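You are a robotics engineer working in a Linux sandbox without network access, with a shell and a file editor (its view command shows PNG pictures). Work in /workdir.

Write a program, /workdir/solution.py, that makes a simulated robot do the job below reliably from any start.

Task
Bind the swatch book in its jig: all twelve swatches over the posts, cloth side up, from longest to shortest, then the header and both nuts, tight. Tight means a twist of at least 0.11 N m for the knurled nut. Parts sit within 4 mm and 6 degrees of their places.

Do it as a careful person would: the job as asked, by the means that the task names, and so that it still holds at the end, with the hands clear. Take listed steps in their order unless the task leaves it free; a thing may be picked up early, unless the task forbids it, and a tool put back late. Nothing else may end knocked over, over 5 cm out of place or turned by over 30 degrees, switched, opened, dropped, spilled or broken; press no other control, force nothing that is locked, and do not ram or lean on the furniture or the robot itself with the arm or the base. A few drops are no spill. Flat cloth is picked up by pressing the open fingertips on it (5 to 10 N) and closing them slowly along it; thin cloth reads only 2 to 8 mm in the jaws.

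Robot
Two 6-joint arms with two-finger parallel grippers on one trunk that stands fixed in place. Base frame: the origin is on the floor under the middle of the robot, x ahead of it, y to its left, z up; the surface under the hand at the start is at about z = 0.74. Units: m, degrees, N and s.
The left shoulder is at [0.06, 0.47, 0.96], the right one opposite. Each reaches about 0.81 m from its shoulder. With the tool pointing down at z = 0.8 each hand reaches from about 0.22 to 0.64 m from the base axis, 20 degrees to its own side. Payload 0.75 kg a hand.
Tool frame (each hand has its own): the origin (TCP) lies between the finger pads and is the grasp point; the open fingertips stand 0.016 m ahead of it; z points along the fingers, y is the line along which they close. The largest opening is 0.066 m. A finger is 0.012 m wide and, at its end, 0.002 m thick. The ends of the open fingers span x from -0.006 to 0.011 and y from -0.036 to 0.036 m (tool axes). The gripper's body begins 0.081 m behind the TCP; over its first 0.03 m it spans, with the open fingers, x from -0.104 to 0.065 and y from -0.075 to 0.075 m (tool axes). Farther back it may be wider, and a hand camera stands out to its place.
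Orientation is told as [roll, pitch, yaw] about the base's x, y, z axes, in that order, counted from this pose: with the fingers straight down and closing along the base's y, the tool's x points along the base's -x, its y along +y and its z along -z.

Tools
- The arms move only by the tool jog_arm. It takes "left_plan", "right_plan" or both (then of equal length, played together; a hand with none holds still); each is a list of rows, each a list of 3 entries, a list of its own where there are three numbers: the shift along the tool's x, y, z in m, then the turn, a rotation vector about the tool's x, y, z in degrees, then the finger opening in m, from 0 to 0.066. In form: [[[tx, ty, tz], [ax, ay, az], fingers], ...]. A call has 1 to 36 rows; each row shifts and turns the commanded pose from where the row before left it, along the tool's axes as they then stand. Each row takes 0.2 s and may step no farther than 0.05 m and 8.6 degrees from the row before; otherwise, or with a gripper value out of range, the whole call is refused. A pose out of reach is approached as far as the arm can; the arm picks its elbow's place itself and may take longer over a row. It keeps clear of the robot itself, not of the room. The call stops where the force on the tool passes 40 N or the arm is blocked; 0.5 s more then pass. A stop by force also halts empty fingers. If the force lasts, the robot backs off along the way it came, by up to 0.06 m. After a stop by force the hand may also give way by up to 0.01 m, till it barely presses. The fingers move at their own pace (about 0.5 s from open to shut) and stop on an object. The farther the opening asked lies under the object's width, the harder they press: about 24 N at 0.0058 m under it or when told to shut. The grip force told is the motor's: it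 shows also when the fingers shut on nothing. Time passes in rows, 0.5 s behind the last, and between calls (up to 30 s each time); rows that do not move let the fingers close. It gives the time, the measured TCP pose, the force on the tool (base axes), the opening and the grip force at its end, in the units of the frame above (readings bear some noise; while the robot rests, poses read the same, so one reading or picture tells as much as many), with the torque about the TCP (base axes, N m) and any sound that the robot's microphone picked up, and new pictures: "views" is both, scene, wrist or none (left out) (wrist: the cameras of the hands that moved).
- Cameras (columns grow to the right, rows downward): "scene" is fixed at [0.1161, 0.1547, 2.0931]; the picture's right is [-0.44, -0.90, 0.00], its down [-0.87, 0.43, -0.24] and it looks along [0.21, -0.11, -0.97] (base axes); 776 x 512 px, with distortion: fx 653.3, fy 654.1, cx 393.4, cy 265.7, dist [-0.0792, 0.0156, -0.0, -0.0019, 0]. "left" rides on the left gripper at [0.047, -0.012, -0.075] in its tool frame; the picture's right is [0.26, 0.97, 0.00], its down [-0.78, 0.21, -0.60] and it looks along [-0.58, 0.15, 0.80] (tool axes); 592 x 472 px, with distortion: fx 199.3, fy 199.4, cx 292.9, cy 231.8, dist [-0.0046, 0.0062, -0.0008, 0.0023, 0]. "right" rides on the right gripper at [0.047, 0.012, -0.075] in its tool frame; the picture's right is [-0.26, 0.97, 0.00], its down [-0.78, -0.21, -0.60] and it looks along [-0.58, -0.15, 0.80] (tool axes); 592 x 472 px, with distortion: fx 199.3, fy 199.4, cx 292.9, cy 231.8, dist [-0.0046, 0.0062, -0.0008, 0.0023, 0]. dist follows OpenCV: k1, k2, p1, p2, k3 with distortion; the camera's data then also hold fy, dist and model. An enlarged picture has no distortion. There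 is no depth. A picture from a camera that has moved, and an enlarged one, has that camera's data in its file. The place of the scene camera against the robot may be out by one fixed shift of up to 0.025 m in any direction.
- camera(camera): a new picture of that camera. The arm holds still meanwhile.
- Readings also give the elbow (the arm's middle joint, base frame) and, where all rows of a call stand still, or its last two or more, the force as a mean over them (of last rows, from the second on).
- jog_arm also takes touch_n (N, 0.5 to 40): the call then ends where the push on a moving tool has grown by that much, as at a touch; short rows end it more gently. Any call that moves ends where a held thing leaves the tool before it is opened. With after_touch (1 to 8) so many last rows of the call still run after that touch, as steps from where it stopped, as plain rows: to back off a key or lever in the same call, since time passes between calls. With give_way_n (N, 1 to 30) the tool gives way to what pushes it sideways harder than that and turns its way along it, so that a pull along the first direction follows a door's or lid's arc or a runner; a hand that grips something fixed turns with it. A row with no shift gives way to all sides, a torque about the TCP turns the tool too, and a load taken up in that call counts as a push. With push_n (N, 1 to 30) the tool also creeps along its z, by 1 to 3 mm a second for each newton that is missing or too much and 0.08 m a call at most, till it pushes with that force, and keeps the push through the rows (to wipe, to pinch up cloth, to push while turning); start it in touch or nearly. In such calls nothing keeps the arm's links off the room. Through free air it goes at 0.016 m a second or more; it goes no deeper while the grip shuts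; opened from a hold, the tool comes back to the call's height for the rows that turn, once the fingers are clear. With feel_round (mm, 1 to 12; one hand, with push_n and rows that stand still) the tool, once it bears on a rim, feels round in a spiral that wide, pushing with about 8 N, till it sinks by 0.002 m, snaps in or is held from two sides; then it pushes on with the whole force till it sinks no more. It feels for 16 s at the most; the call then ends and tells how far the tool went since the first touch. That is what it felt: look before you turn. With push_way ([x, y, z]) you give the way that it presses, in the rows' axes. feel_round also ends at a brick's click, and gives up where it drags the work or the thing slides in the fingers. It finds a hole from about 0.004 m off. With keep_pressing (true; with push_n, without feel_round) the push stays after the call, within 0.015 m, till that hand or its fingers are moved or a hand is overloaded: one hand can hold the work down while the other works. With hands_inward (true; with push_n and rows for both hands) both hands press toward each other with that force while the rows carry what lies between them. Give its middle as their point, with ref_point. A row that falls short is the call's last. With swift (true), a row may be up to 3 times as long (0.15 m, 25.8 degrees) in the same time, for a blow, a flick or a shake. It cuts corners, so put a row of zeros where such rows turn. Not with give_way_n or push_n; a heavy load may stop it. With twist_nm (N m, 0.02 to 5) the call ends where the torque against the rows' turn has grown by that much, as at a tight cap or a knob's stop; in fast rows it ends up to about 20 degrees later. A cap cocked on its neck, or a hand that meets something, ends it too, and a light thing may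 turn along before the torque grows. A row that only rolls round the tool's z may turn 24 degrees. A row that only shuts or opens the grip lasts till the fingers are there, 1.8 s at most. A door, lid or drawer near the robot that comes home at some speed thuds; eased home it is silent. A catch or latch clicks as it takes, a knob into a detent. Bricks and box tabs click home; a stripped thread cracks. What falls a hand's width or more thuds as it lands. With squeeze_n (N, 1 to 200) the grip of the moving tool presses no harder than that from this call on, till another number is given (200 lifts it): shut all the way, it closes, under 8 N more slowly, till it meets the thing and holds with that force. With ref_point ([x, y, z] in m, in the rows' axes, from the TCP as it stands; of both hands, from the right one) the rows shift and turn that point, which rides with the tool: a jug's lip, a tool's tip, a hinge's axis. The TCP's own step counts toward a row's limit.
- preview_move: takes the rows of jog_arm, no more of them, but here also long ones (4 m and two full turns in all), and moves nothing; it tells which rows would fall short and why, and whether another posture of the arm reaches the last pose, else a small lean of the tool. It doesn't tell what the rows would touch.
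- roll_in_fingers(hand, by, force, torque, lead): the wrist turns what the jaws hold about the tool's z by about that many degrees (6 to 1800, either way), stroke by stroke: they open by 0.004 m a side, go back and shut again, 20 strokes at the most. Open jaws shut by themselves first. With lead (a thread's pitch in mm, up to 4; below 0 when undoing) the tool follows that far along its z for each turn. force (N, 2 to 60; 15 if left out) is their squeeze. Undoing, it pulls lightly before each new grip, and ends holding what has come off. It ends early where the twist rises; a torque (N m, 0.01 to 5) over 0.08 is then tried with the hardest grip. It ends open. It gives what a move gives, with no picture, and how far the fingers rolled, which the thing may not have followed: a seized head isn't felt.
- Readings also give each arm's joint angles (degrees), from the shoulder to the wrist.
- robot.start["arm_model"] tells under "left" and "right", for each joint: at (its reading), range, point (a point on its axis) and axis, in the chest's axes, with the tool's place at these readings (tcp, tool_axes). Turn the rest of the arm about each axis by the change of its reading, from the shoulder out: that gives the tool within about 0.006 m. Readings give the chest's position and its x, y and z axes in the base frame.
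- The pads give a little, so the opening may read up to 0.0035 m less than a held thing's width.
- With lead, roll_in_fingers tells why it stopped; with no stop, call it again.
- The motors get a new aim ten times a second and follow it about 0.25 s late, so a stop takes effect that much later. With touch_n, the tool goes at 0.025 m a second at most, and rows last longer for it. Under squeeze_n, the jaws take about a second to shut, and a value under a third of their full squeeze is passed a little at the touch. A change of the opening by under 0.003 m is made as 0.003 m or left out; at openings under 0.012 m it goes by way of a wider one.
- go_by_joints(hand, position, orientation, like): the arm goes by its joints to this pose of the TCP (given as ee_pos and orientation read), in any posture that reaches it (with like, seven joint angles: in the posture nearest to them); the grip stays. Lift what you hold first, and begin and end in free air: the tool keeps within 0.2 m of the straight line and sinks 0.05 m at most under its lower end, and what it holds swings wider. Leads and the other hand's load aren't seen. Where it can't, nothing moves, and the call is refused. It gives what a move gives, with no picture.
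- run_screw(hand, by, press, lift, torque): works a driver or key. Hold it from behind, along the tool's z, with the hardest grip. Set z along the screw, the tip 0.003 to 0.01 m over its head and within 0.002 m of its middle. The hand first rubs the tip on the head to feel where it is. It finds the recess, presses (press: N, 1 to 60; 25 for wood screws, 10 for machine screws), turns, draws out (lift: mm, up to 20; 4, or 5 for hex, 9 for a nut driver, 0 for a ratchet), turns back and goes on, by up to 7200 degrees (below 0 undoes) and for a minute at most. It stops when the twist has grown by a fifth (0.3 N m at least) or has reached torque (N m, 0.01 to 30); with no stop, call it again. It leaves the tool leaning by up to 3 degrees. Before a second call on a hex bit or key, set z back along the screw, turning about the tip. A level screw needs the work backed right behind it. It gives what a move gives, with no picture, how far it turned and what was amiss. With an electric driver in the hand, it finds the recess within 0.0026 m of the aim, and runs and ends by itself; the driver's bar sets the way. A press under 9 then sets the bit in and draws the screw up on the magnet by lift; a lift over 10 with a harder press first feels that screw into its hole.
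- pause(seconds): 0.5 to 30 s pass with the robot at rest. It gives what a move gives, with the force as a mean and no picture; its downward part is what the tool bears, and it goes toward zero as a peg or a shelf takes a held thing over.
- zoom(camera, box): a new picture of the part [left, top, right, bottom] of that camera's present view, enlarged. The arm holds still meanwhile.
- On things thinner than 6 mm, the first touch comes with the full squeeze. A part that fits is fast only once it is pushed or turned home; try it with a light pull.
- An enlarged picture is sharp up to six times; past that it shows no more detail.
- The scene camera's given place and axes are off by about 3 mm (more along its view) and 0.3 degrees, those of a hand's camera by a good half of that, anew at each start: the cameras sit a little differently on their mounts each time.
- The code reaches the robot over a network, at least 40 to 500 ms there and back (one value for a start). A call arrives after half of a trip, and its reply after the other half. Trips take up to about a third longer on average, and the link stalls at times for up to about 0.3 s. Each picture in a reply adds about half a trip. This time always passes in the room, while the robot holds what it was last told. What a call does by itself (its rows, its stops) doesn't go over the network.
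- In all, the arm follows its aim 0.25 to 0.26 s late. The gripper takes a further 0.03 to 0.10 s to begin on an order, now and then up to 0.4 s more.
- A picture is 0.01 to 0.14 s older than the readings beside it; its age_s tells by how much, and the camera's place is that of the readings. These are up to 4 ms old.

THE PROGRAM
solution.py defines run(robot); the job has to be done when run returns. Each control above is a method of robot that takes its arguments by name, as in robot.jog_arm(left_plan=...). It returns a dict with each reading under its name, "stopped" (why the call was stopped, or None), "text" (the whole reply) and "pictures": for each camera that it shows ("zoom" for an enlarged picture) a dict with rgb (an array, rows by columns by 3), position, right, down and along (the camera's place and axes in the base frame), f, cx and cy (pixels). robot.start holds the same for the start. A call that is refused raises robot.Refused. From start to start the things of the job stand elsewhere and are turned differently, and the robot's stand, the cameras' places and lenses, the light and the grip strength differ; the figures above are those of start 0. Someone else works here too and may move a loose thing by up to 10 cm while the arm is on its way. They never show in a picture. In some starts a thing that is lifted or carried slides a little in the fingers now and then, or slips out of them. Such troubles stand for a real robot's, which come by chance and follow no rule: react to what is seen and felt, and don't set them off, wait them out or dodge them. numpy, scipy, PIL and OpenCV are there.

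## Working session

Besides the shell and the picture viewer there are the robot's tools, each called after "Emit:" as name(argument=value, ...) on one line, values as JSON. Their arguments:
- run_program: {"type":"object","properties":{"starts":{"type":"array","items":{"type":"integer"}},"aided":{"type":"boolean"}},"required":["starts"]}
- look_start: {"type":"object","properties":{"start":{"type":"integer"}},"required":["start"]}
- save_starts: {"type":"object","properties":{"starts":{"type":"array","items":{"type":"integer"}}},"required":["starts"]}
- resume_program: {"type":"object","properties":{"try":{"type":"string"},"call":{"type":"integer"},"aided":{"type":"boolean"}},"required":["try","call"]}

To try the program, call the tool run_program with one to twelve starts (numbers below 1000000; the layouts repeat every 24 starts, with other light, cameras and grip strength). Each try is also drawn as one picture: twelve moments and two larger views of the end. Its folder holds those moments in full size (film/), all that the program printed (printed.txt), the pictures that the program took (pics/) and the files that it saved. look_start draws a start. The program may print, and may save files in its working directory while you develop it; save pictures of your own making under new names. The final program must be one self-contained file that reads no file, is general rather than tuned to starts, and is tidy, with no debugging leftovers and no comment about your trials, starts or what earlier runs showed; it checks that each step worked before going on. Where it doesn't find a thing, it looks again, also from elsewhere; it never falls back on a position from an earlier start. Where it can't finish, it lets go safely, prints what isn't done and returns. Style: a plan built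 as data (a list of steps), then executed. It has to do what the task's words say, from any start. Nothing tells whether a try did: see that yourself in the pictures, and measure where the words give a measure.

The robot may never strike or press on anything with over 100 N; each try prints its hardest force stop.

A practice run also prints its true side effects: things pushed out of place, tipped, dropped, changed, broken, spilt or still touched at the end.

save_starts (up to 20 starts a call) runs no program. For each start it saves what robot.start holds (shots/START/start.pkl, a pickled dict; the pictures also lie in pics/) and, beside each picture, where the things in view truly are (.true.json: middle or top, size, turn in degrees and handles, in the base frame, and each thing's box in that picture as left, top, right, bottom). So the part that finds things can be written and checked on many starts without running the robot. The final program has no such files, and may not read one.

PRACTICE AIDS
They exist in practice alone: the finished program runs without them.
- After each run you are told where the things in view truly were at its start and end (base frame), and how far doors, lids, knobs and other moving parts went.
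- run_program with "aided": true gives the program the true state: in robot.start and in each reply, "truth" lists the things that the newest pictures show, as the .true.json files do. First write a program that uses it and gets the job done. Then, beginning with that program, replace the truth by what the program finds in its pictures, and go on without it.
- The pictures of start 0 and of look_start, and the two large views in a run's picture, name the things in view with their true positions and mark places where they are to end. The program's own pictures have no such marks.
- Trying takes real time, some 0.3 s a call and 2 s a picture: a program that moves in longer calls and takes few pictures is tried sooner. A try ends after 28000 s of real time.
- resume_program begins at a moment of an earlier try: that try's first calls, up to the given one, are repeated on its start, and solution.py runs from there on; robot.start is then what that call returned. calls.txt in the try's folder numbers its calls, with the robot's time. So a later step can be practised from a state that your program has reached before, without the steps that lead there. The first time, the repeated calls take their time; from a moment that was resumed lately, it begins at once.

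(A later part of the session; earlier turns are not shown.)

```bash
cd /workdir && ls && wc -l src/*.py && cat dev/build.sh && cat dev/t_all.py && cat dev/dbg.py
```

```text
__pycache__
dev
pics
runs
shots
solution.py
src
start0
   119 src/a_geometry.py
   201 src/b_view.py
   327 src/c_arm.py
   345 src/d_parts.py
   333 src/e_survey.py
   103 src/f_calibrate.py
   317 src/g_route.py
   312 src/h_carry.py
   155 src/i_nuts.py
   184 src/j_job.py
  2396 total
#!/bin/bash
# usage: build.sh [test file] [state file] -> solution.py
cd /workdir; cat src/*.py > solution.py
if [ -n "$1" ]; then cat dev/dbg.py "$1" >> solution.py; fi
if [ -n "$2" ]; then echo "BLOB = '$(base64 -w0 $2)'" >> solution.py; fi
cat src/*.py dev/dbg.py > dev/sol.py
python3 -m py_compile solution.py

_Job, _attempt, _run = Job, attempt, run
def attempt(job, step, *a):
    if step.what.startswith(('screw', 'put swatch 1 ', 'put the header', 'tighten')): freeze(job.arms, job.table)
    ok = _attempt(job, step, *a); dump(); return ok
def run(robot):
    try: _run(Spy(robot))
    finally: dump(); print('calls', STATE['n'], 'time', STATE['t'])
# ---- development only
import pickle, traceback
np.set_printoptions(precision=4, suppress=True, linewidth=200)
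LOG = []; STATE = {'n': 0, 't': 0, 'pics': 0}; FITS = []
NOTES = []
class Spy:
    def __init__(s, robot):
        s._r = robot; s.start = robot.start; s.Refused = robot.Refused; s.truth = robot.start.get('truth')
    def __getattr__(s, name):
        def call(**k):
            r = getattr(s._r, name)(**k); STATE['n'] += 1; STATE['t'] = r.get('time', STATE['t'])
            LOG.append((STATE['n'], name, k, {a: (b if a != 'pictures' else {c: {x: y for x, y in p.items() if x != 'rgb'} for c, p in b.items()}) for a, b in r.items()}))
            STATE['pics'] += len(r.get('pictures') or {})
            if r.get('truth'): s.truth = r['truth']
            if 'heard' in r.get('text', '') or 'sound' in r.get('text', ''): note('SOUND', [l for l in r['text'].split('\n') if 'heard' in l or 'sound' in l])
            return r
        return call
def note(*a):
    NOTES.append('%d t%.0f ' % (STATE['n'], STATE['t']) + ' '.join(str(x) for x in a))
def dump(**more):
    pickle.dump(LOG, open('log.pkl', 'wb')); open('notes.txt', 'w').write('\n'.join(NOTES) + '\n')
    pickle.dump(FITS, open('fits.pkl', 'wb'))
    if more: pickle.dump(more, open('more.pkl', 'wb'))
def mm(v): return np.round(np.array(v) * 1000, 1)
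def show(T): return '%s yaw %.1f tilt %s' % (mm(T[:3, 3]), heading(T) / DEG, np.round(T[:2, 2] / DEG, 1))
def dshow(d): return '%s %s' % (mm(d[:3]), np.round(np.array(d[3:]) / DEG, 1))
def freeze(arms, table):
    import zlib
    A = [{k: v for k, v in a.__dict__.items() if k not in ('robot', 'reply', 'lens', 'held')} for a in arms]
    B = {k: v for k, v in table.__dict__.items() if k not in ('robot', 'swatches', 'header', 'nuts', 'parts', 'overhead')}
    L = [{k: v for k, v in a.lens.__dict__.items() if k not in ('img',)} for a in arms]
    held = [table.parts.index(a.held) if a.held else None for a in arms]
    open('state_%d.bin' % STATE['n'], 'wb').write(zlib.compress(pickle.dumps((A, B, L, held, [p.__dict__ for p in table.parts]))))
def thaw(robot, blob):
    import zlib, base64
    A, B, L, held, P = pickle.loads(zlib.decompress(base64.b64decode(blob)))
    table = Table(robot); table.__dict__.update(B); arms = []
    for p, d in zip(table.parts, P): p.__dict__.update(d)
    for a, l, h in zip(A, L, held):
        arm = Arm.__new__(Arm); arm.__dict__.update(a); arm.robot = robot
        arm.lens = View.__new__(View); arm.lens.__dict__.update(l); arm.held = None if h is None else table.parts[h]; arms.append(arm)
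    return arms, table

def _record(name):
    import zlib
    inner = globals()[name]
    def wrapped(view, part, *a, **k):
        item = dict(n=STATE['n'], pic=STATE['pics'], name=name, T=view.T.copy(), covered=zlib.compress(view.covered.tobytes()), hand=getattr(view, 'hand', None),
                    part=(part.kind, part.name, part.length, part.thick) if isinstance(part, Part) else part, a=a, k=k)
        r = inner(view, part, *a, **k); item['result'] = r.T if isinstance(r, Fit) else r; FITS.append(item)
        return r
    globals()[name] = wrapped
for _n in ('locate', 'fit_posts'):
    if _n in globals(): _record(_n)

def TRUE_NUT(arm):
    L = [t for t in (getattr(arm.robot, 'truth', None) or []) if t['name'].startswith('knurled')]
    L = sorted(L, key=lambda t: np.hypot(t['centre'][0] - arm.pose[0, 3] - .011, t['centre'][1] - arm.pose[1, 3] - .005))
    return (L[0]['centre'], L[0]['yaw'], L[0]['tilt']) if L else ''
```

```bash
cd /workdir && cat src/a_geometry.py src/b_view.py
```

```text
"""Binds the swatch book: twelve swatches over the posts, longest first, then header and nuts.

Lengths are in metres and angles in radians, except where the robot's interface asks for degrees.
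A pose is a 4 x 4 matrix. A flat part's frame lies on its top face midway between its holes, with
x toward the holed end; a nut's frame lies on its top; a hand's frame lies between its fingertips.
"""
from contextlib import suppress
from dataclasses import dataclass, replace

import cv2
import numpy as np
from scipy import ndimage
from scipy.optimize import least_squares, linprog
from scipy.spatial.transform import Rotation

DEG = np.pi / 180
UP = np.array([0.0, 0.0, 1.0])
TABLE = 0.74
RIBS = 0.754

WIDTH = 0.058                 # of swatches and header
HEAD = 0.012                  # from the holes to the end of the part
HOLE_Y = 0.020
SWATCH_LENGTHS = [0.172 - 0.010 * i for i in range(12)]
SWATCH_THICK, SWATCH_HOLE = 0.005, 0.00365
HEADER_LENGTH, HEADER_THICK, HEADER_HOLE, BEVEL = 0.042, 0.010, 0.004, 0.0005
NUT_RADIUS, NUT_CROWN, NUT_FOOT, NUT_HEIGHT = 0.0083, 0.007, 0.0077, 0.016
FOOT = np.array([0, 0, -NUT_HEIGHT])
BACK_TOP, BACK_LENGTH, BACK_WIDTH = 0.755, 0.188, 0.072
POSTS_AHEAD = 0.076           # of the middle of the book's back
POST_TOP, POST_RADIUS, POST_CROWN, THREAD_LENGTH = 0.833, 0.003, 0.002, 0.010
TIP_ABOVE_HEADER, PITCH = 0.0096, 0.001
OPEN = 0.066


class Trouble(Exception):
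    """A step did not work out."""


class Stopped(Trouble):
    """A move ended early."""


# ---------------------------------------------------------------- poses

inv = np.linalg.inv


def unit(v):
    v = np.asarray(v, float)
    return v / np.maximum(np.linalg.norm(v, axis=-1, keepdims=True), 1e-12)


def turn(rotvec):
    return cv2.Rodrigues(np.array(rotvec, float))[0]


def turn_of(R):
    return Rotation.from_matrix(R[:3, :3]).as_rotvec()


def frame(R=None, p=(0, 0, 0)):
    T = np.eye(4)
    T[:3, 3] = p
    if R is not None:
        T[:3, :3] = R
    return T


def shift(x=0.0, y=0.0, z=0.0):
    return frame(None, (x, y, z))


def level(x, y, z, yaw=0.0):
    return frame(turn((0, 0, yaw)), (x, y, z))


def apply(T, points):
    return np.asarray(points, float) @ T[:3, :3].T + T[:3, 3]


def nudge(T, d):
    return T @ frame(turn(d[3:6]), d[:3])


def gap(A, B):
    """Shift and turn from pose A to pose B, in A's axes."""
    D = inv(A) @ B
    return np.r_[D[:3, 3], turn_of(D)]


def heading(T):
    return np.arctan2(-T[..., 0, 1], T[..., 1, 1])


def tilt(T):
    return np.arccos(np.clip(T[2, 2], -1, 1))


def levelled(T):
    return level(*T[:3, 3], heading(T))


def raised(T, z):
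    return shift(z=max(z - T[2, 3], 0)) @ T


def wrap(angle):
    return (angle + np.pi) % (2 * np.pi) - np.pi


DOWN = np.diag([-1.0, 1.0, -1.0])


def pointing(lean, yaw=0.0):
    """Hand turn: fingers down, then pointed forward by lean, then turned about the vertical."""
    return frame(turn((0, 0, yaw)) @ turn((0, -lean, 0)) @ DOWN)


# ---------------------------------------------------------------- pictures and model fitting

class View:
    """A picture with its camera."""

    def __init__(self, picture):
        self.img = picture["rgb"].astype(np.float32)
        self.height, self.width = self.img.shape[:2]
        self.focal = np.array([picture["f"], picture.get("fy", picture["f"])])
        self.centre = np.array([picture["cx"], picture["cy"]])
        self.dist = np.array(picture.get("dist", np.zeros(5)), float)
        axes = np.array([picture["right"], picture["down"], picture["along"]]).T
        self.T = frame(Rotation.from_matrix(axes).as_matrix(), picture["position"])
        self.covered = np.zeros((self.height, self.width), np.uint8)

    def pixels(self, local):
        depth = np.maximum(local[..., 2], 1e-3)
        x, y = local[..., 0] / depth, local[..., 1] / depth
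        k1, k2, p1, p2, k3 = self.dist
        r = np.minimum(x * x + y * y, 5)
        g = 1 + k1 * r + k2 * r * r + k3 * r ** 3
        bent = [x * g + 2 * p1 * x * y + p2 * (r + 2 * x * x), y * g + p1 * (r + 2 * y * y) + 2 * p2 * x * y]
        return np.stack(bent, -1) * self.focal + self.centre

    def project(self, points, T=np.eye(4)):
        return self.pixels(apply(inv(self.T) @ T, points))

    def scale(self, point):
        """Pixels to the metre at a point."""
        return self.focal[0] / max(apply(inv(self.T), point)[2], 1e-3)

    def shows(self, uv, margin=2):
        u, v = uv[..., 0], uv[..., 1]
        inside = (u > margin) & (u < self.width - 1 - margin) & (v > margin) & (v < self.height - 1 - margin)
        rows, cols = np.clip(v, 0, self.height - 1).astype(int), np.clip(u, 0, self.width - 1).astype(int)
        return inside & (self.covered[rows, cols] == 0)

    def sample(self, uv):
        grid = np.asarray(uv, np.float32).reshape(len(uv), -1, 2)
        values = cv2.remap(self.img, grid[..., 0], grid[..., 1], cv2.INTER_LINEAR, borderMode=cv2.BORDER_REPLICATE)
        return values.reshape(np.shape(uv)[:-1] + (3,))

    def cover(self, points, T=np.eye(4), margin=0.0):
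        """Marks the outline of a convex body as hiding what is behind it."""
        hull = cv2.convexHull(np.clip(self.project(points, T), -9000, 9000).round().astype(np.int32))
        cv2.fillConvexPoly(self.covered, hull, 1)
        if margin >= 1:
            cv2.polylines(self.covered, [hull], True, 1, int(2 * margin))

    def patch(self, T, xs, ys):
        """The picture on a grid in a pose's xy plane, where it is seen, and the grid's points."""
        grid = np.stack(list(np.meshgrid(xs, ys, indexing="ij")) + [np.zeros((len(xs), len(ys)))], -1)
        local = apply(inv(self.T) @ T, grid)
        uv = self.pixels(local)
        return self.sample(uv), self.shows(uv) & (local[..., 2] > 0.02), apply(T, grid)

    def colour(self, T, xs, ys):
        values, seen, _ = self.patch(T, xs, ys)
        return np.median(values[seen], axis=0) if seen.sum() >= 3 else None


def whiteness(rgb):
    return rgb.min(-1)


def brightness(rgb):
    return rgb.mean(-1)


def darkness(rgb):
    return -rgb.mean(-1)


def any_colour(rgb):
    return rgb


def likeness(colour, shade=1.0):
    """A channel that is highest for this colour, also where it is dimmed down to that share."""
    def channel(rgb):
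        light = np.clip(rgb @ colour / (colour @ colour + 1), shade, 1)[..., None] if shade < 1 else 1
        return -np.linalg.norm(rgb - light * colour, axis=-1) / np.sqrt(3)
    return any_colour if colour is None else channel


def line(a, b, outward, count):
    """Edge samples, one to a row: place, tangent, outward direction."""
    a, b = np.array(a, float), np.array(b, float)
    along = (np.arange(count)[:, None] + 0.5) / count
    return np.c_[a + along * (b - a), np.tile(unit(b - a), (count, 1)), np.tile(outward, (count, 1))]


def arc(centre, radius, count, outward=1, start=0.0, span=2 * np.pi):
    angle = start + (np.arange(count) + 0.5) * span / count
    ray = np.c_[np.cos(angle), np.sin(angle), np.zeros(count)]
    return np.c_[np.array(centre) + radius * ray, np.cross(UP, ray), outward * ray]


def project_edges(view, edges, local):
    """Place, tangent and outward normal of each edge sample in the picture."""
    uv = view.pixels(apply(local, edges[:, :3]))
    along = unit(view.pixels(apply(local, edges[:, :3] + 1e-4 * edges[:, 3:6])) - uv)
    normal = np.c_[-along[:, 1], along[:, 0]]
    outward = view.pixels(apply(local, edges[:, :3] + 1e-4 * edges[:, 6:9])) - uv
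    return uv, along, normal * np.where((outward * normal).sum(1) < 0, -1, 1)[:, None]


def find_edges(view, edges, local, reach, channel):
    """Looks across each edge sample for a fall of the channel (for any step, if it has colours)."""
    uv, along, normal = project_edges(view, edges, local)
    steps = np.arange(-reach - 2, reach + 2.01, 0.5)
    across = uv[:, None] + steps[None, :, None] * normal[:, None]
    profile = channel(sum(view.sample(across + k * along[:, None]) for k in (-1.5, 0, 1.5)) / 3)
    fall = profile[:, :-2] - profile[:, 2:]
    fall = (fall[:, :-2] + 2 * fall[:, 1:-1] + fall[:, 2:]) / 4
    if fall.ndim == 3:
        fall = np.linalg.norm(fall, axis=2) / np.sqrt(3)
    steps = steps[2:-2]
    peak = np.argmax((fall * np.exp(-0.5 * (steps / reach) ** 2))[:, 1:-1], axis=1) + 1
    a, b, c = (fall[np.arange(len(peak)), peak + k] for k in (-1, 0, 1))
    offset = steps[peak] + 0.5 * np.clip(0.5 * (a - c) / np.minimum(a - 2 * b + c, -1e-6), -1, 1)
    found = uv + offset[:, None] * normal
    seen = view.shows(uv) & view.shows(found)
    return found, normal, seen, np.clip((b - 1.5) / 5, 0, 1)


def peaks(score, least, apart, most=400):
    score = np.float32(score)
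    found = np.argwhere((score == cv2.dilate(score, np.ones((2 * apart + 1,) * 2))) & (score > least))
    return found[np.argsort(-score[tuple(found.T)])][:most]


def align(view, groups, start, reach):
    """The pose, moved across the line of sight to the two places where its edges best meet those of the picture."""
    local = inv(view.T) @ start
    shrink = min(1 / (0.0005 * view.scale(start[:3, 3])), 1.0)
    small = cv2.resize(view.img, None, fx=shrink, fy=shrink, interpolation=cv2.INTER_AREA)
    half = int(reach * view.scale(start[:3, 3]) * shrink) + 1
    offsets = np.mgrid[-half:half + 1, -half:half + 1][::-1]
    score = -0.15 * (offsets ** 2).sum(0) / half ** 2
    for edges, channel, _ in groups(start):
        values = np.float32(channel(small)).reshape(small.shape[:2] + (-1,))
        slopes = np.stack([ndimage.gaussian_filter(values, (1, 1, 0), order=order) for order in ((0, 1, 0), (1, 0, 0))], -1)
        slopes = np.pad(slopes, [(half, half)] * 2 + [(0, 0)] * 2)
        uv, normals = project_edges(view, edges, local)[::2]
        for (u, v), normal in zip(((uv + 0.5) * shrink).astype(int)[view.shows(uv)], normals[view.shows(uv)]):
            fall = -slopes[v:v + 2 * half + 1, u:u + 2 * half + 1] @ normal
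            fall = fall[..., 0] if fall.shape[2] == 1 else np.linalg.norm(fall, axis=2) / np.sqrt(3)
            score += cv2.dilate(np.tanh(fall / 3), np.ones((3, 3))) / len(edges)
    best = (peaks(cv2.GaussianBlur(score, (0, 0), 1), -1, 3, 2)[:, ::-1] - half) / shrink
    return [view.T @ shift(*(offset / view.focal * local[2, 3])) @ local for offset in best]


@dataclass
class Fit:
    T: np.ndarray
    seen: np.ndarray          # for each group of edges, the share that the picture shows
    support: np.ndarray       # the share of those that lie on an edge of the picture
    worth: np.ndarray         # and how much that tells: rough edges count less


def merit(fit):
    """The share of a model's edges in view that were found."""
    return fit.support @ (fit.seen * fit.worth) / max(fit.seen @ fit.worth, 0.8)


def fit_pose(view, groups, start, doubt, search, prior=None):
    """Moves a model till its edges lie on those of the picture.

    groups(pose) lists (edges, channel, roughness); doubt is that of the prior pose along and about
    its axes; search is how far from the start the edges are looked for. As blur moves an edge
    toward its dark side, each group may also swell or shrink a little.
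    """
    to_camera = inv(view.T)
    local = to_camera @ start
    anchor = local if prior is None else to_camera @ prior
    scale = view.scale(start[:3, 3])
    member = np.vstack([np.tile(row, (len(e), 1)) for row, (e, _, _) in zip(np.eye(len(groups(start))), groups(start))])
    swell = np.zeros(member.shape[1])
    firmness = 1 / np.r_[doubt, swell + 0.4] ** 2
    for reach in np.geomspace(max(search * scale, 3.0), max(2.0, 0.0005 * scale), 5):
        sets = groups(view.T @ local)
        points = np.vstack([e[:, :3] for e, _, _ in sets])
        parts = [find_edges(view, e, local, reach, channel) for e, channel, _ in sets]
        found, normal, seen, clear = (np.concatenate(column) for column in zip(*parts))
        noise = member @ [np.hypot(0.4, rough * scale) for _, _, rough in sets]

        def misses(pose):
            return ((view.pixels(apply(pose, points)) - found) * normal).sum(1) + member @ swell
        slope = np.c_[np.array([(misses(nudge(local, 1e-5 * d)) - misses(local)) / 1e-5 for d in np.eye(6)]).T, member]
        for _ in range(4):
            miss = misses(local)
            trust = seen * clear / (1 + (miss / np.hypot(reach / 4, noise)) ** 2) ** 2 / noise ** 2
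            weight = slope.T @ (trust[:, None] * slope) + np.diag(firmness)
            step = -np.linalg.solve(weight, slope.T @ (trust * miss) + firmness * np.r_[gap(anchor, local), swell])
            local, swell = nudge(local, step[:6]), swell + step[6:]
    good = seen & (clear > 0.3) & (abs(misses(local)) < 2 * noise + 0.3)
    worth = np.sqrt([0.0002 / max(rough, 0.0002) for _, _, rough in sets])
    return Fit(view.T @ local, seen @ member / member.sum(0), good @ member / np.maximum(seen @ member, 1), worth)
```

```bash
cd /workdir && cat src/c_arm.py
```

```text
# ---------------------------------------------------------------- an arm

JOINTS = [0, 1, 3, 4, 5, 6]
FINGERTIPS = shift(0.0025, 0, 0.016)          # in the frame of the robot's TCP
TIP_HALF = 0.0049
STRAIGHT, STRETCH = 0.606, 0.594              # from shoulder to wrist: the most there is, and the most in use
LEAST_BEND = 11 * DEG                         # of the wrist, which cannot be moved through straight
CALIBRATION_DOUBT = np.r_[np.array([0.7, 1, 1, 3, 3, 3]) * DEG,      # joint offsets
                          [0.02, 0.02, 0.01], [0.4 * DEG] * 3,       # base
                          [0.001, 0.001, 0.002], [0.2 * DEG] * 3,    # hand
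                          [1.5 * DEG] * 5]                           # sag for each metre of lever
MOUNT_DOUBT = [0.002] * 3 + [0.25 * DEG] * 3
# A joint sticks till its command is this far ahead, going the negative or the positive way.
LEAD = np.array([[-0.12, -0.3, -0.9, -0.25, -0.35, -0.2], [0.12, -0.3, 0.0, 0.2, 0.25, 0.1]]) * DEG
LEAD_DOUBT = np.array([0.08, 0.35, 0.25, 0.12, 0.15, 0.1]) * DEG
LIFT_LEAD = 3.6 * DEG                         # more for the shoulder going up, for each metre of lever
JITTER = np.array([0.0008] * 3 + [0.12 * DEG] * 3)                   # with which a command is carried out


def finger_edges(opening):
    edges = []
    for side in (-1, 1):
        near, far = np.array([TIP_HALF, side * opening / 2, 0]), np.array([-TIP_HALF, side * opening / 2, 0])
        inner, outer = np.array([-0.38, side * 0.11, -1]), np.array([0.19, side * 0.47, -1])
        back = near + (0, side * 0.00247, 0)
        edges += [line(near + 0.15 * (far - near), near + 0.85 * (far - near), (0, -side, 0), 10),
                  line(far + 0.002 * inner, far + 0.02 * inner, (0, -side, 0), 12),
                  line(back + 0.002 * outer, back + 0.02 * outer, (1, 0, 0), 12)]
    return np.vstack(edges)


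def finger_corners(opening, side):
    y = opening / 2
    corners = [(TIP_HALF, y, 0), (-TIP_HALF, y, 0), (TIP_HALF, y + 0.0025, 0),
               (-0.028, y + 0.0066, -0.06), (0.0163, y + 0.031, -0.06), (0.027, y + 0.0066, -0.06)]
    return np.array(corners) * (1, side, 1)


def ahead_of_trunk(T):
    """How much nearer to the robot's trunk a hand at the height of the table could come."""
    forward, reversed_by = T[..., 0, 2], np.maximum(T[..., 0, 0], 0)
    return T[..., 0, 3] - 0.241 - 0.018 * T[..., 0, 1] ** 2 - forward * (0.095 + 0.2 * (forward > 0) * reversed_by)


class Arm:
    """One arm: where its fingertips truly are, and how to get them somewhere in spite of friction."""

    def __init__(self, robot, name):
        self.robot, self.name = robot, name
        self.side = 1 if name == "left" else -1
        model, chest = robot.start["arm_model"][name], np.array(robot.start["chest position"])
        self.zero = np.array(model["at"])[JOINTS] * DEG
        self.limits = np.array(model["range"])[JOINTS] * DEG
        self.points = np.array(model["point"])[JOINTS] + chest
        self.axes = unit(np.array(model["axis"])[JOINTS])
        self.home = frame(Rotation.from_matrix(np.array(model["tool_axes"]).T).as_matrix(), model["tcp"] + chest)
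        self.wrist = apply(inv(self.home @ FINGERTIPS), self.points[4])
        self.errors = np.zeros(len(CALIBRATION_DOUBT))
        self.lens = View(robot.start["pictures"][name])
        self.told_mount = inv(self.home @ FINGERTIPS) @ self.lens.T
        self.mount = self.told_mount
        self.opening = OPEN
        self.held = self.load = None          # the part in the fingers, and its pose in the hand's frame
        self.taken_at = self.taken_from = None          # the hand's pose and the part's, as it took that part
        self.read(robot.start)
        self.command, self.in_step = self.tcp, False          # after a stop, the command is only roughly known
        self.way = np.zeros(6)
        self.lead, self.lead_doubt = LEAD.ravel().copy(), np.diag(np.tile(LEAD_DOUBT, 2) ** 2)

    # ---- kinematics

    def chain(self, q):
        """The TCP as the motors would tell it, and its Jacobian."""
        R, p, axes, points = np.eye(3), np.zeros(3), [], []
        for axis, point, angle in zip(self.axes, self.points, q - self.zero):
            axes.append(R @ axis)
            points.append(R @ point + p)
            R = R @ turn(axis * angle)
            p = points[-1] - R @ point
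        T = frame(R, p) @ self.home
        return T, np.c_[np.cross(axes, T[:3, 3] - points), axes].T

    def hand(self, q, errors=None):
        """The true pose of the fingertips at these joint readings."""
        e = self.errors if errors is None else errors
        lever = self.chain(q)[1][2]
        sag = [0, e[18] * lever[1] + e[19] * lever[2], e[20] * lever[2], e[21] * lever[3], e[22] * lever[4], 0]
        base = nudge(shift(*self.points[1]), e[6:12]) @ shift(*-self.points[1])
        return nudge(base @ self.chain(q + e[:6] + sag)[0] @ FINGERTIPS, e[12:18])

    def joints_for_tcp(self, T, q):
        for _ in range(30):
            here, J = self.chain(q)
            miss = np.r_[T[:3, 3] - here[:3, 3], turn_of(T @ inv(here))]
            if abs(miss).max() < 2e-6:
                return q
            step = np.linalg.solve(J.T @ J + 1e-7 * np.eye(6), J.T @ miss)
            q = q + step * min(1.0, 0.3 / abs(step).max())
        raise Trouble("a pose is out of reach")

    def joints_for(self, T, q):
        for _ in range(3):
            q = self.joints_for_tcp(T @ inv(self.hand(q)) @ self.chain(q)[0], q)
        return q

    def outstretch(self, T):
        """The line from the shoulder to the wrist for a pose of the hand."""
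        return T[..., :3, :3] @ self.wrist + T[..., :3, 3] - self.points[1] - self.errors[6:9]

    def slopes(self, T):
        """How steeply the upper arm rises, and how far the wrist is bent, for a pose of the hand."""
        span = self.outstretch(T)
        length = np.linalg.norm(span, axis=-1)
        rise, fold = np.arcsin(span[..., 2] / length), np.arccos(np.minimum(length / STRAIGHT, 1))
        forearm = unit(span * (1, 1, 0)) * np.cos(rise - fold)[..., None] + UP * np.sin(rise - fold)[..., None]
        bend = np.arccos(np.clip((forearm * T[..., :3, 2]).sum(-1), -1, 1))
        return rise + fold, np.where(T[..., 2, 2] < forearm[..., 2] + 0.3 * bend, bend, 0)

    @property
    def lowest_slope(self):
        return self.slopes(self.hand(np.array([35 * DEG, self.limits[1, 1], 40 * DEG, 0, 25 * DEG, 0])))[0]

    def azimuth(self, T):
        """The direction from the shoulder to a place."""
        return np.arctan2(T[..., 1, 3] - self.points[1, 1], T[..., 0, 3] - self.points[1, 0])

    def allowed(self, q):
        margin = np.array([3, 0, 22, 3, 3, 4]) * DEG
        return bool(np.all((q > self.limits[:, 0] + margin) & (q < self.limits[:, 1] - margin)) and q[4] > 4 * DEG)

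    def posture(self, T):
        """Joint readings that put the hand there, elbow up; None if there are none."""
        span = self.outstretch(T)
        if np.linalg.norm(span) > STRETCH or np.hypot(*span[:2]) < 0.15:
            return None
        azimuth = np.arctan2(span[1], span[0])
        q = np.array([-self.side * azimuth, 20 * DEG, 90 * DEG, 0, 60 * DEG, -self.side * wrap(azimuth - heading(T))])
        try:
            q = self.joints_for(T, q)
        except Trouble:
            return None
        q[5] = wrap(q[5])
        told = self.chain(q)[0] @ FINGERTIPS
        return q if self.allowed(q) and (told[2, 3] > TABLE + 0.1 or ahead_of_trunk(told) > 0.004) else None

    def pulled_in(self, T, spare=0.002, bend=LEAST_BEND):
        """The pose, drawn toward the shoulder as far as the reach demands, and turned down to keep the wrist bent."""
        for _ in range(8):
            span = self.outstretch(T)
            excess = np.hypot(*span[:2]) - np.sqrt((STRETCH - spare) ** 2 - span[2] ** 2)
            T = shift(*(-max(excess, 0) * unit(span[:2]))) @ T
            lack = bend - self.slopes(T)[1]
            if lack < 0.2 * DEG:
                break
            T = frame(turn(0.7 * lack * unit(np.cross(UP, span))) @ T[:3, :3], T[:3, 3])
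        return T

    # ---- readings

    def read(self, reply):
        self.reply = reply
        R = Rotation.from_euler("xyz", reply[self.name + "_orientation"], degrees=True).as_matrix() @ DOWN
        self.tcp = frame(R, reply[self.name + "_ee_pos"])
        self.width = reply[self.name + "_gripper_width"]
        q = np.array(reply[self.name + "_joint angles"])[JOINTS] * DEG
        here, J = self.chain(q)
        weigh = np.diag([1e4] * 3 + [1e3] * 3) ** 2
        miss = np.r_[self.tcp[:3, 3] - here[:3, 3], turn_of(self.tcp @ inv(here))]
        self.q = q + np.linalg.solve(J.T @ weigh @ J + 1e6 * np.eye(6), J.T @ weigh @ miss)

    @property
    def pose(self):
        return self.hand(self.q) @ inv(self.chain(self.q)[0]) @ self.tcp

    def look(self, points=None, T=np.eye(4)):
        """A picture from the hand's camera; enlarged around the points, if any are given."""
        if points is None:
            view = View(self.robot.camera(camera=self.name)["pictures"][self.name])
        else:
            self.lens.T = self.pose @ self.mount
            view = enlarged(self.robot, self.name, self.lens, apply(T, points))
        told = view.T @ inv(self.told_mount) @ inv(FINGERTIPS)
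        view.hand = self.hand(self.q) @ inv(self.chain(self.q)[0]) @ told
        view.T = view.hand @ self.mount
        for side in (-1, 1):
            view.cover(finger_corners(self.width, side), view.hand, margin=2 + view.focal[0] / 200)
        return view

    # ---- motion

    def swing_to(self, q):
        """A free move by the joints, which also makes the commanded pose known."""
        goal = self.chain(q + self.lead_at(q, np.zeros(6))[0])[0]
        angles = Rotation.from_matrix(goal[:3, :3] @ DOWN).as_euler("xyz", degrees=True)
        self.read(self.robot.go_by_joints(hand=self.name, position=goal[:3, 3].tolist(), orientation=angles.tolist(),
                                          like=np.insert(q / DEG, 2, 0).tolist()))
        self.command, self.in_step, self.way = goal, True, np.zeros(6)

    def leg(self, A, B, q, step):
        """Joint readings, a row apart, that take the hand from A to B with the wrist on a straight line."""
        start, end = apply(A, self.wrist), apply(B, self.wrist)
        yaw = wrap(heading(B) - heading(A))
        bend = min(self.slopes(A)[1], self.slopes(B)[1], 22 * DEG) - 2 * DEG
        for spin in (yaw, yaw - np.sign(yaw) * 2 * np.pi):
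            rest = turn_of(inv(A) @ level(0, 0, 0, -spin) @ B)
            count = int(np.ceil(max(np.linalg.norm(B[:3, 3] - A[:3, 3]) / step, np.linalg.norm(end - start) / step,
                                    np.hypot(spin, np.linalg.norm(rest)) / min(8 * DEG, step * 6), 1)))
            path = [q]
            for t in np.arange(1, count + 1) / count:
                R = turn((0, 0, t * spin)) @ A[:3, :3] @ turn(t * rest)
                T = frame(R, start + t * (end - start) - R @ self.wrist)
                path.append(self.joints_for(T if self.slopes(T)[1] > bend else self.pulled_in(T, bend=bend), path[-1]))
            if self.allowed(path[-1]) and max(abs(p[5]) for p in path) < self.limits[5, 1]:
                return path[1:]
        raise Trouble("the joints do not allow a move")

    def move(self, *poses, step=0.03, free=True, **options):
        """Takes the hand through the poses; free says that nothing should hold it back."""
        path, last = [], self.pose
        for T in poses:
            path += self.leg(last, T, path[-1] if path else self.q, step)
            last = T
        self.follow(path, free, **options)

    def lead_at(self, q, way):
        """How far the command has to be ahead of the joints, and how that rests on what was learnt."""
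        share = np.c_[np.diag(1 - way), np.diag(1 + way)] / 2
        lead = share @ self.lead
        lead[1] += share[1, 1] * LIFT_LEAD * self.chain(q)[1][2, 1]
        return lead, share

    def follow(self, path, free=True, **options):
        """Plays joint readings as rows, each led by the lag that friction and sag will cause."""
        stuck_at, before, way, aims = self.q, self.q, np.zeros(6), []
        for q in path:
            moving = abs(q - stuck_at) > 0.04 * DEG
            way, stuck_at = np.where(moving, np.sign(q - stuck_at), way), np.where(moving, q, stuck_at)
            aims.append(np.minimum(q + self.lead_at(q, way)[0], self.limits[:, 1] - 0.2 * DEG))
        self.play([self.chain(q)[0] for q in aims], **options)
        self.way = np.where(way == 0, self.way, way)
        if free and self.in_step:
            self.learn(aims[-1] - self.q, way, self.q - before, len(path) > 1)

    def learn(self, lag, way, travel, surely_moved):
        """Updates the leads from the joints that slid, or that should have and did not."""
        drift = np.tile(LEAD_DOUBT, 2) * (0.12 + 0.6 * abs(travel[1:5]).max())
        self.lead_doubt += np.diag(drift ** 2)
        expected, share = self.lead_at(self.q, way)
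        surprise = lag - expected
        telling = (way != 0) & (surely_moved | (way * travel > 0.05 * DEG) | (way * surprise > 0))
        spread = inv(self.chain(self.q)[1]) * JITTER
        noise = (spread @ spread.T + np.diag(LEAD_DOUBT / 4) ** 2)[np.ix_(telling, telling)]
        share = share[telling]
        gain = self.lead_doubt @ share.T @ inv(share @ self.lead_doubt @ share.T + noise)
        self.lead += gain @ surprise[telling]
        self.lead_doubt -= gain @ share @ self.lead_doubt

    def play(self, commands, **options):
        rows, aims = [], [self.command]
        for T in commands:
            d = gap(aims[-1], T)
            count = int(max(np.linalg.norm(d[:3]) / 0.048, np.linalg.norm(d[3:]) / (8.4 * DEG))) + 1
            for k in range(count):
                d = gap(aims[-1], T) / (count - k)
                rows.append([d[:3].tolist(), (d[3:] / DEG).tolist(), self.opening])
                aims.append(nudge(aims[-1], d))
        for first in range(0, len(rows), 36):
            self.read(self.robot.jog_arm(**{self.name + "_plan": rows[first:first + 36]}, **options))
            self.command = aims[min(first + 36, len(rows))]
            if self.reply["stopped"] or "out of reach" in self.reply["text"]:
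                self.command, self.in_step = self.chain(self.q + self.lead_at(self.q, np.zeros(6))[0])[0], False
                raise Stopped(self.reply["stopped"] or "a pose is out of reach")

    def grip(self, opening):
        self.opening = opening
        self.play([self.command])

    def creep(self, T, point=(0, 0, 0), free=True, stir=0.0):
        """A short move that brings a point riding with the hand to where it is at this pose, and stirs it there.

        The hand rather leans a little than turn back a stiff joint, which would land less exactly.
        """
        weigh = 1 / np.array([0.0002, 0.0002, 0.0005, 1.0 * DEG, 1.0 * DEG, 0.2 * DEG])
        ease = np.array([5, 1, 1, 5, 5, 5]) * DEG
        for _ in range(3):
            q = self.q
            for _ in range(2):
                here, (tcp, J) = self.hand(q) @ inv(self.hand(self.q)) @ self.pose, self.chain(q + self.errors[:6])
                J[:3] += np.cross(J[3:].T, apply(inv(here @ inv(FINGERTIPS)), apply(here, point)) @ tcp[:3, :3].T).T
                miss = np.r_[apply(T, point) - apply(here, point), turn_of(T @ inv(here))]
                q = q + np.linalg.lstsq(np.r_[weigh[:, None] * J, np.diag(1 / ease)], np.r_[weigh * miss, (self.q - q) / ease], rcond=None)[0]
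            slight = ((q - self.q) * self.way < 0) & (abs(q - self.q) < np.array([0, 0.2, 0.5, 0, 0, 0]) * DEG)
            ease = np.where(slight, 1e-6, ease)
        count = int(np.linalg.norm(apply(T, point) - apply(self.pose, point)) / 0.005) + 1
        path = [self.q + (q - self.q) * (k + 1) / count for k in range(count)]
        if stir:
            sway = np.linalg.pinv(J[:2] * (1, 0, 0, 0, 1, 0))
            path += [q + sway @ (np.cos(k * 0.8), np.sin(k * 0.8)) * stir * np.sin(np.pi * k / 24) for k in range(1, 25)]
        self.follow(path, free)

    def miss(self, T, point=(0, 0, 0)):
        return apply(self.pose, point) - apply(T, point)

    def settle(self, T, point=(0, 0, 0), across=0.001, height=0.002, tries=5):
        """Creeps till the point is at its place; tells whether it got there."""
        for attempt in range(tries + 1):
            miss = self.miss(T, point)
            askew = abs(turn_of(self.pose @ inv(T))[2]) * HOLE_Y
            note("   settle", attempt, mm(miss), mm(askew))
            if np.hypot(*miss[:2]) + askew < across and abs(miss[2]) < height:
                return True
            if attempt < tries:
                self.creep(T, point)
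        return False


def enlarged(robot, camera, whole, points):
    """An enlarged picture of the part of a camera's view that holds the points."""
    uv = whole.project(points)
    size = np.array([whole.width, whole.height], float)
    low, high = np.clip(uv.min(0), 0, size), np.clip(uv.max(0), 0, size)
    half = size / 2 * np.clip(((high - low) / size).max(), 1 / 6, 0.98)
    middle = np.clip((low + high) / 2, half, size - half)
    box = [int(v) for v in np.r_[middle - half, middle + half]]
    return View(robot.zoom(camera=camera, box=box)["pictures"]["zoom"])
```

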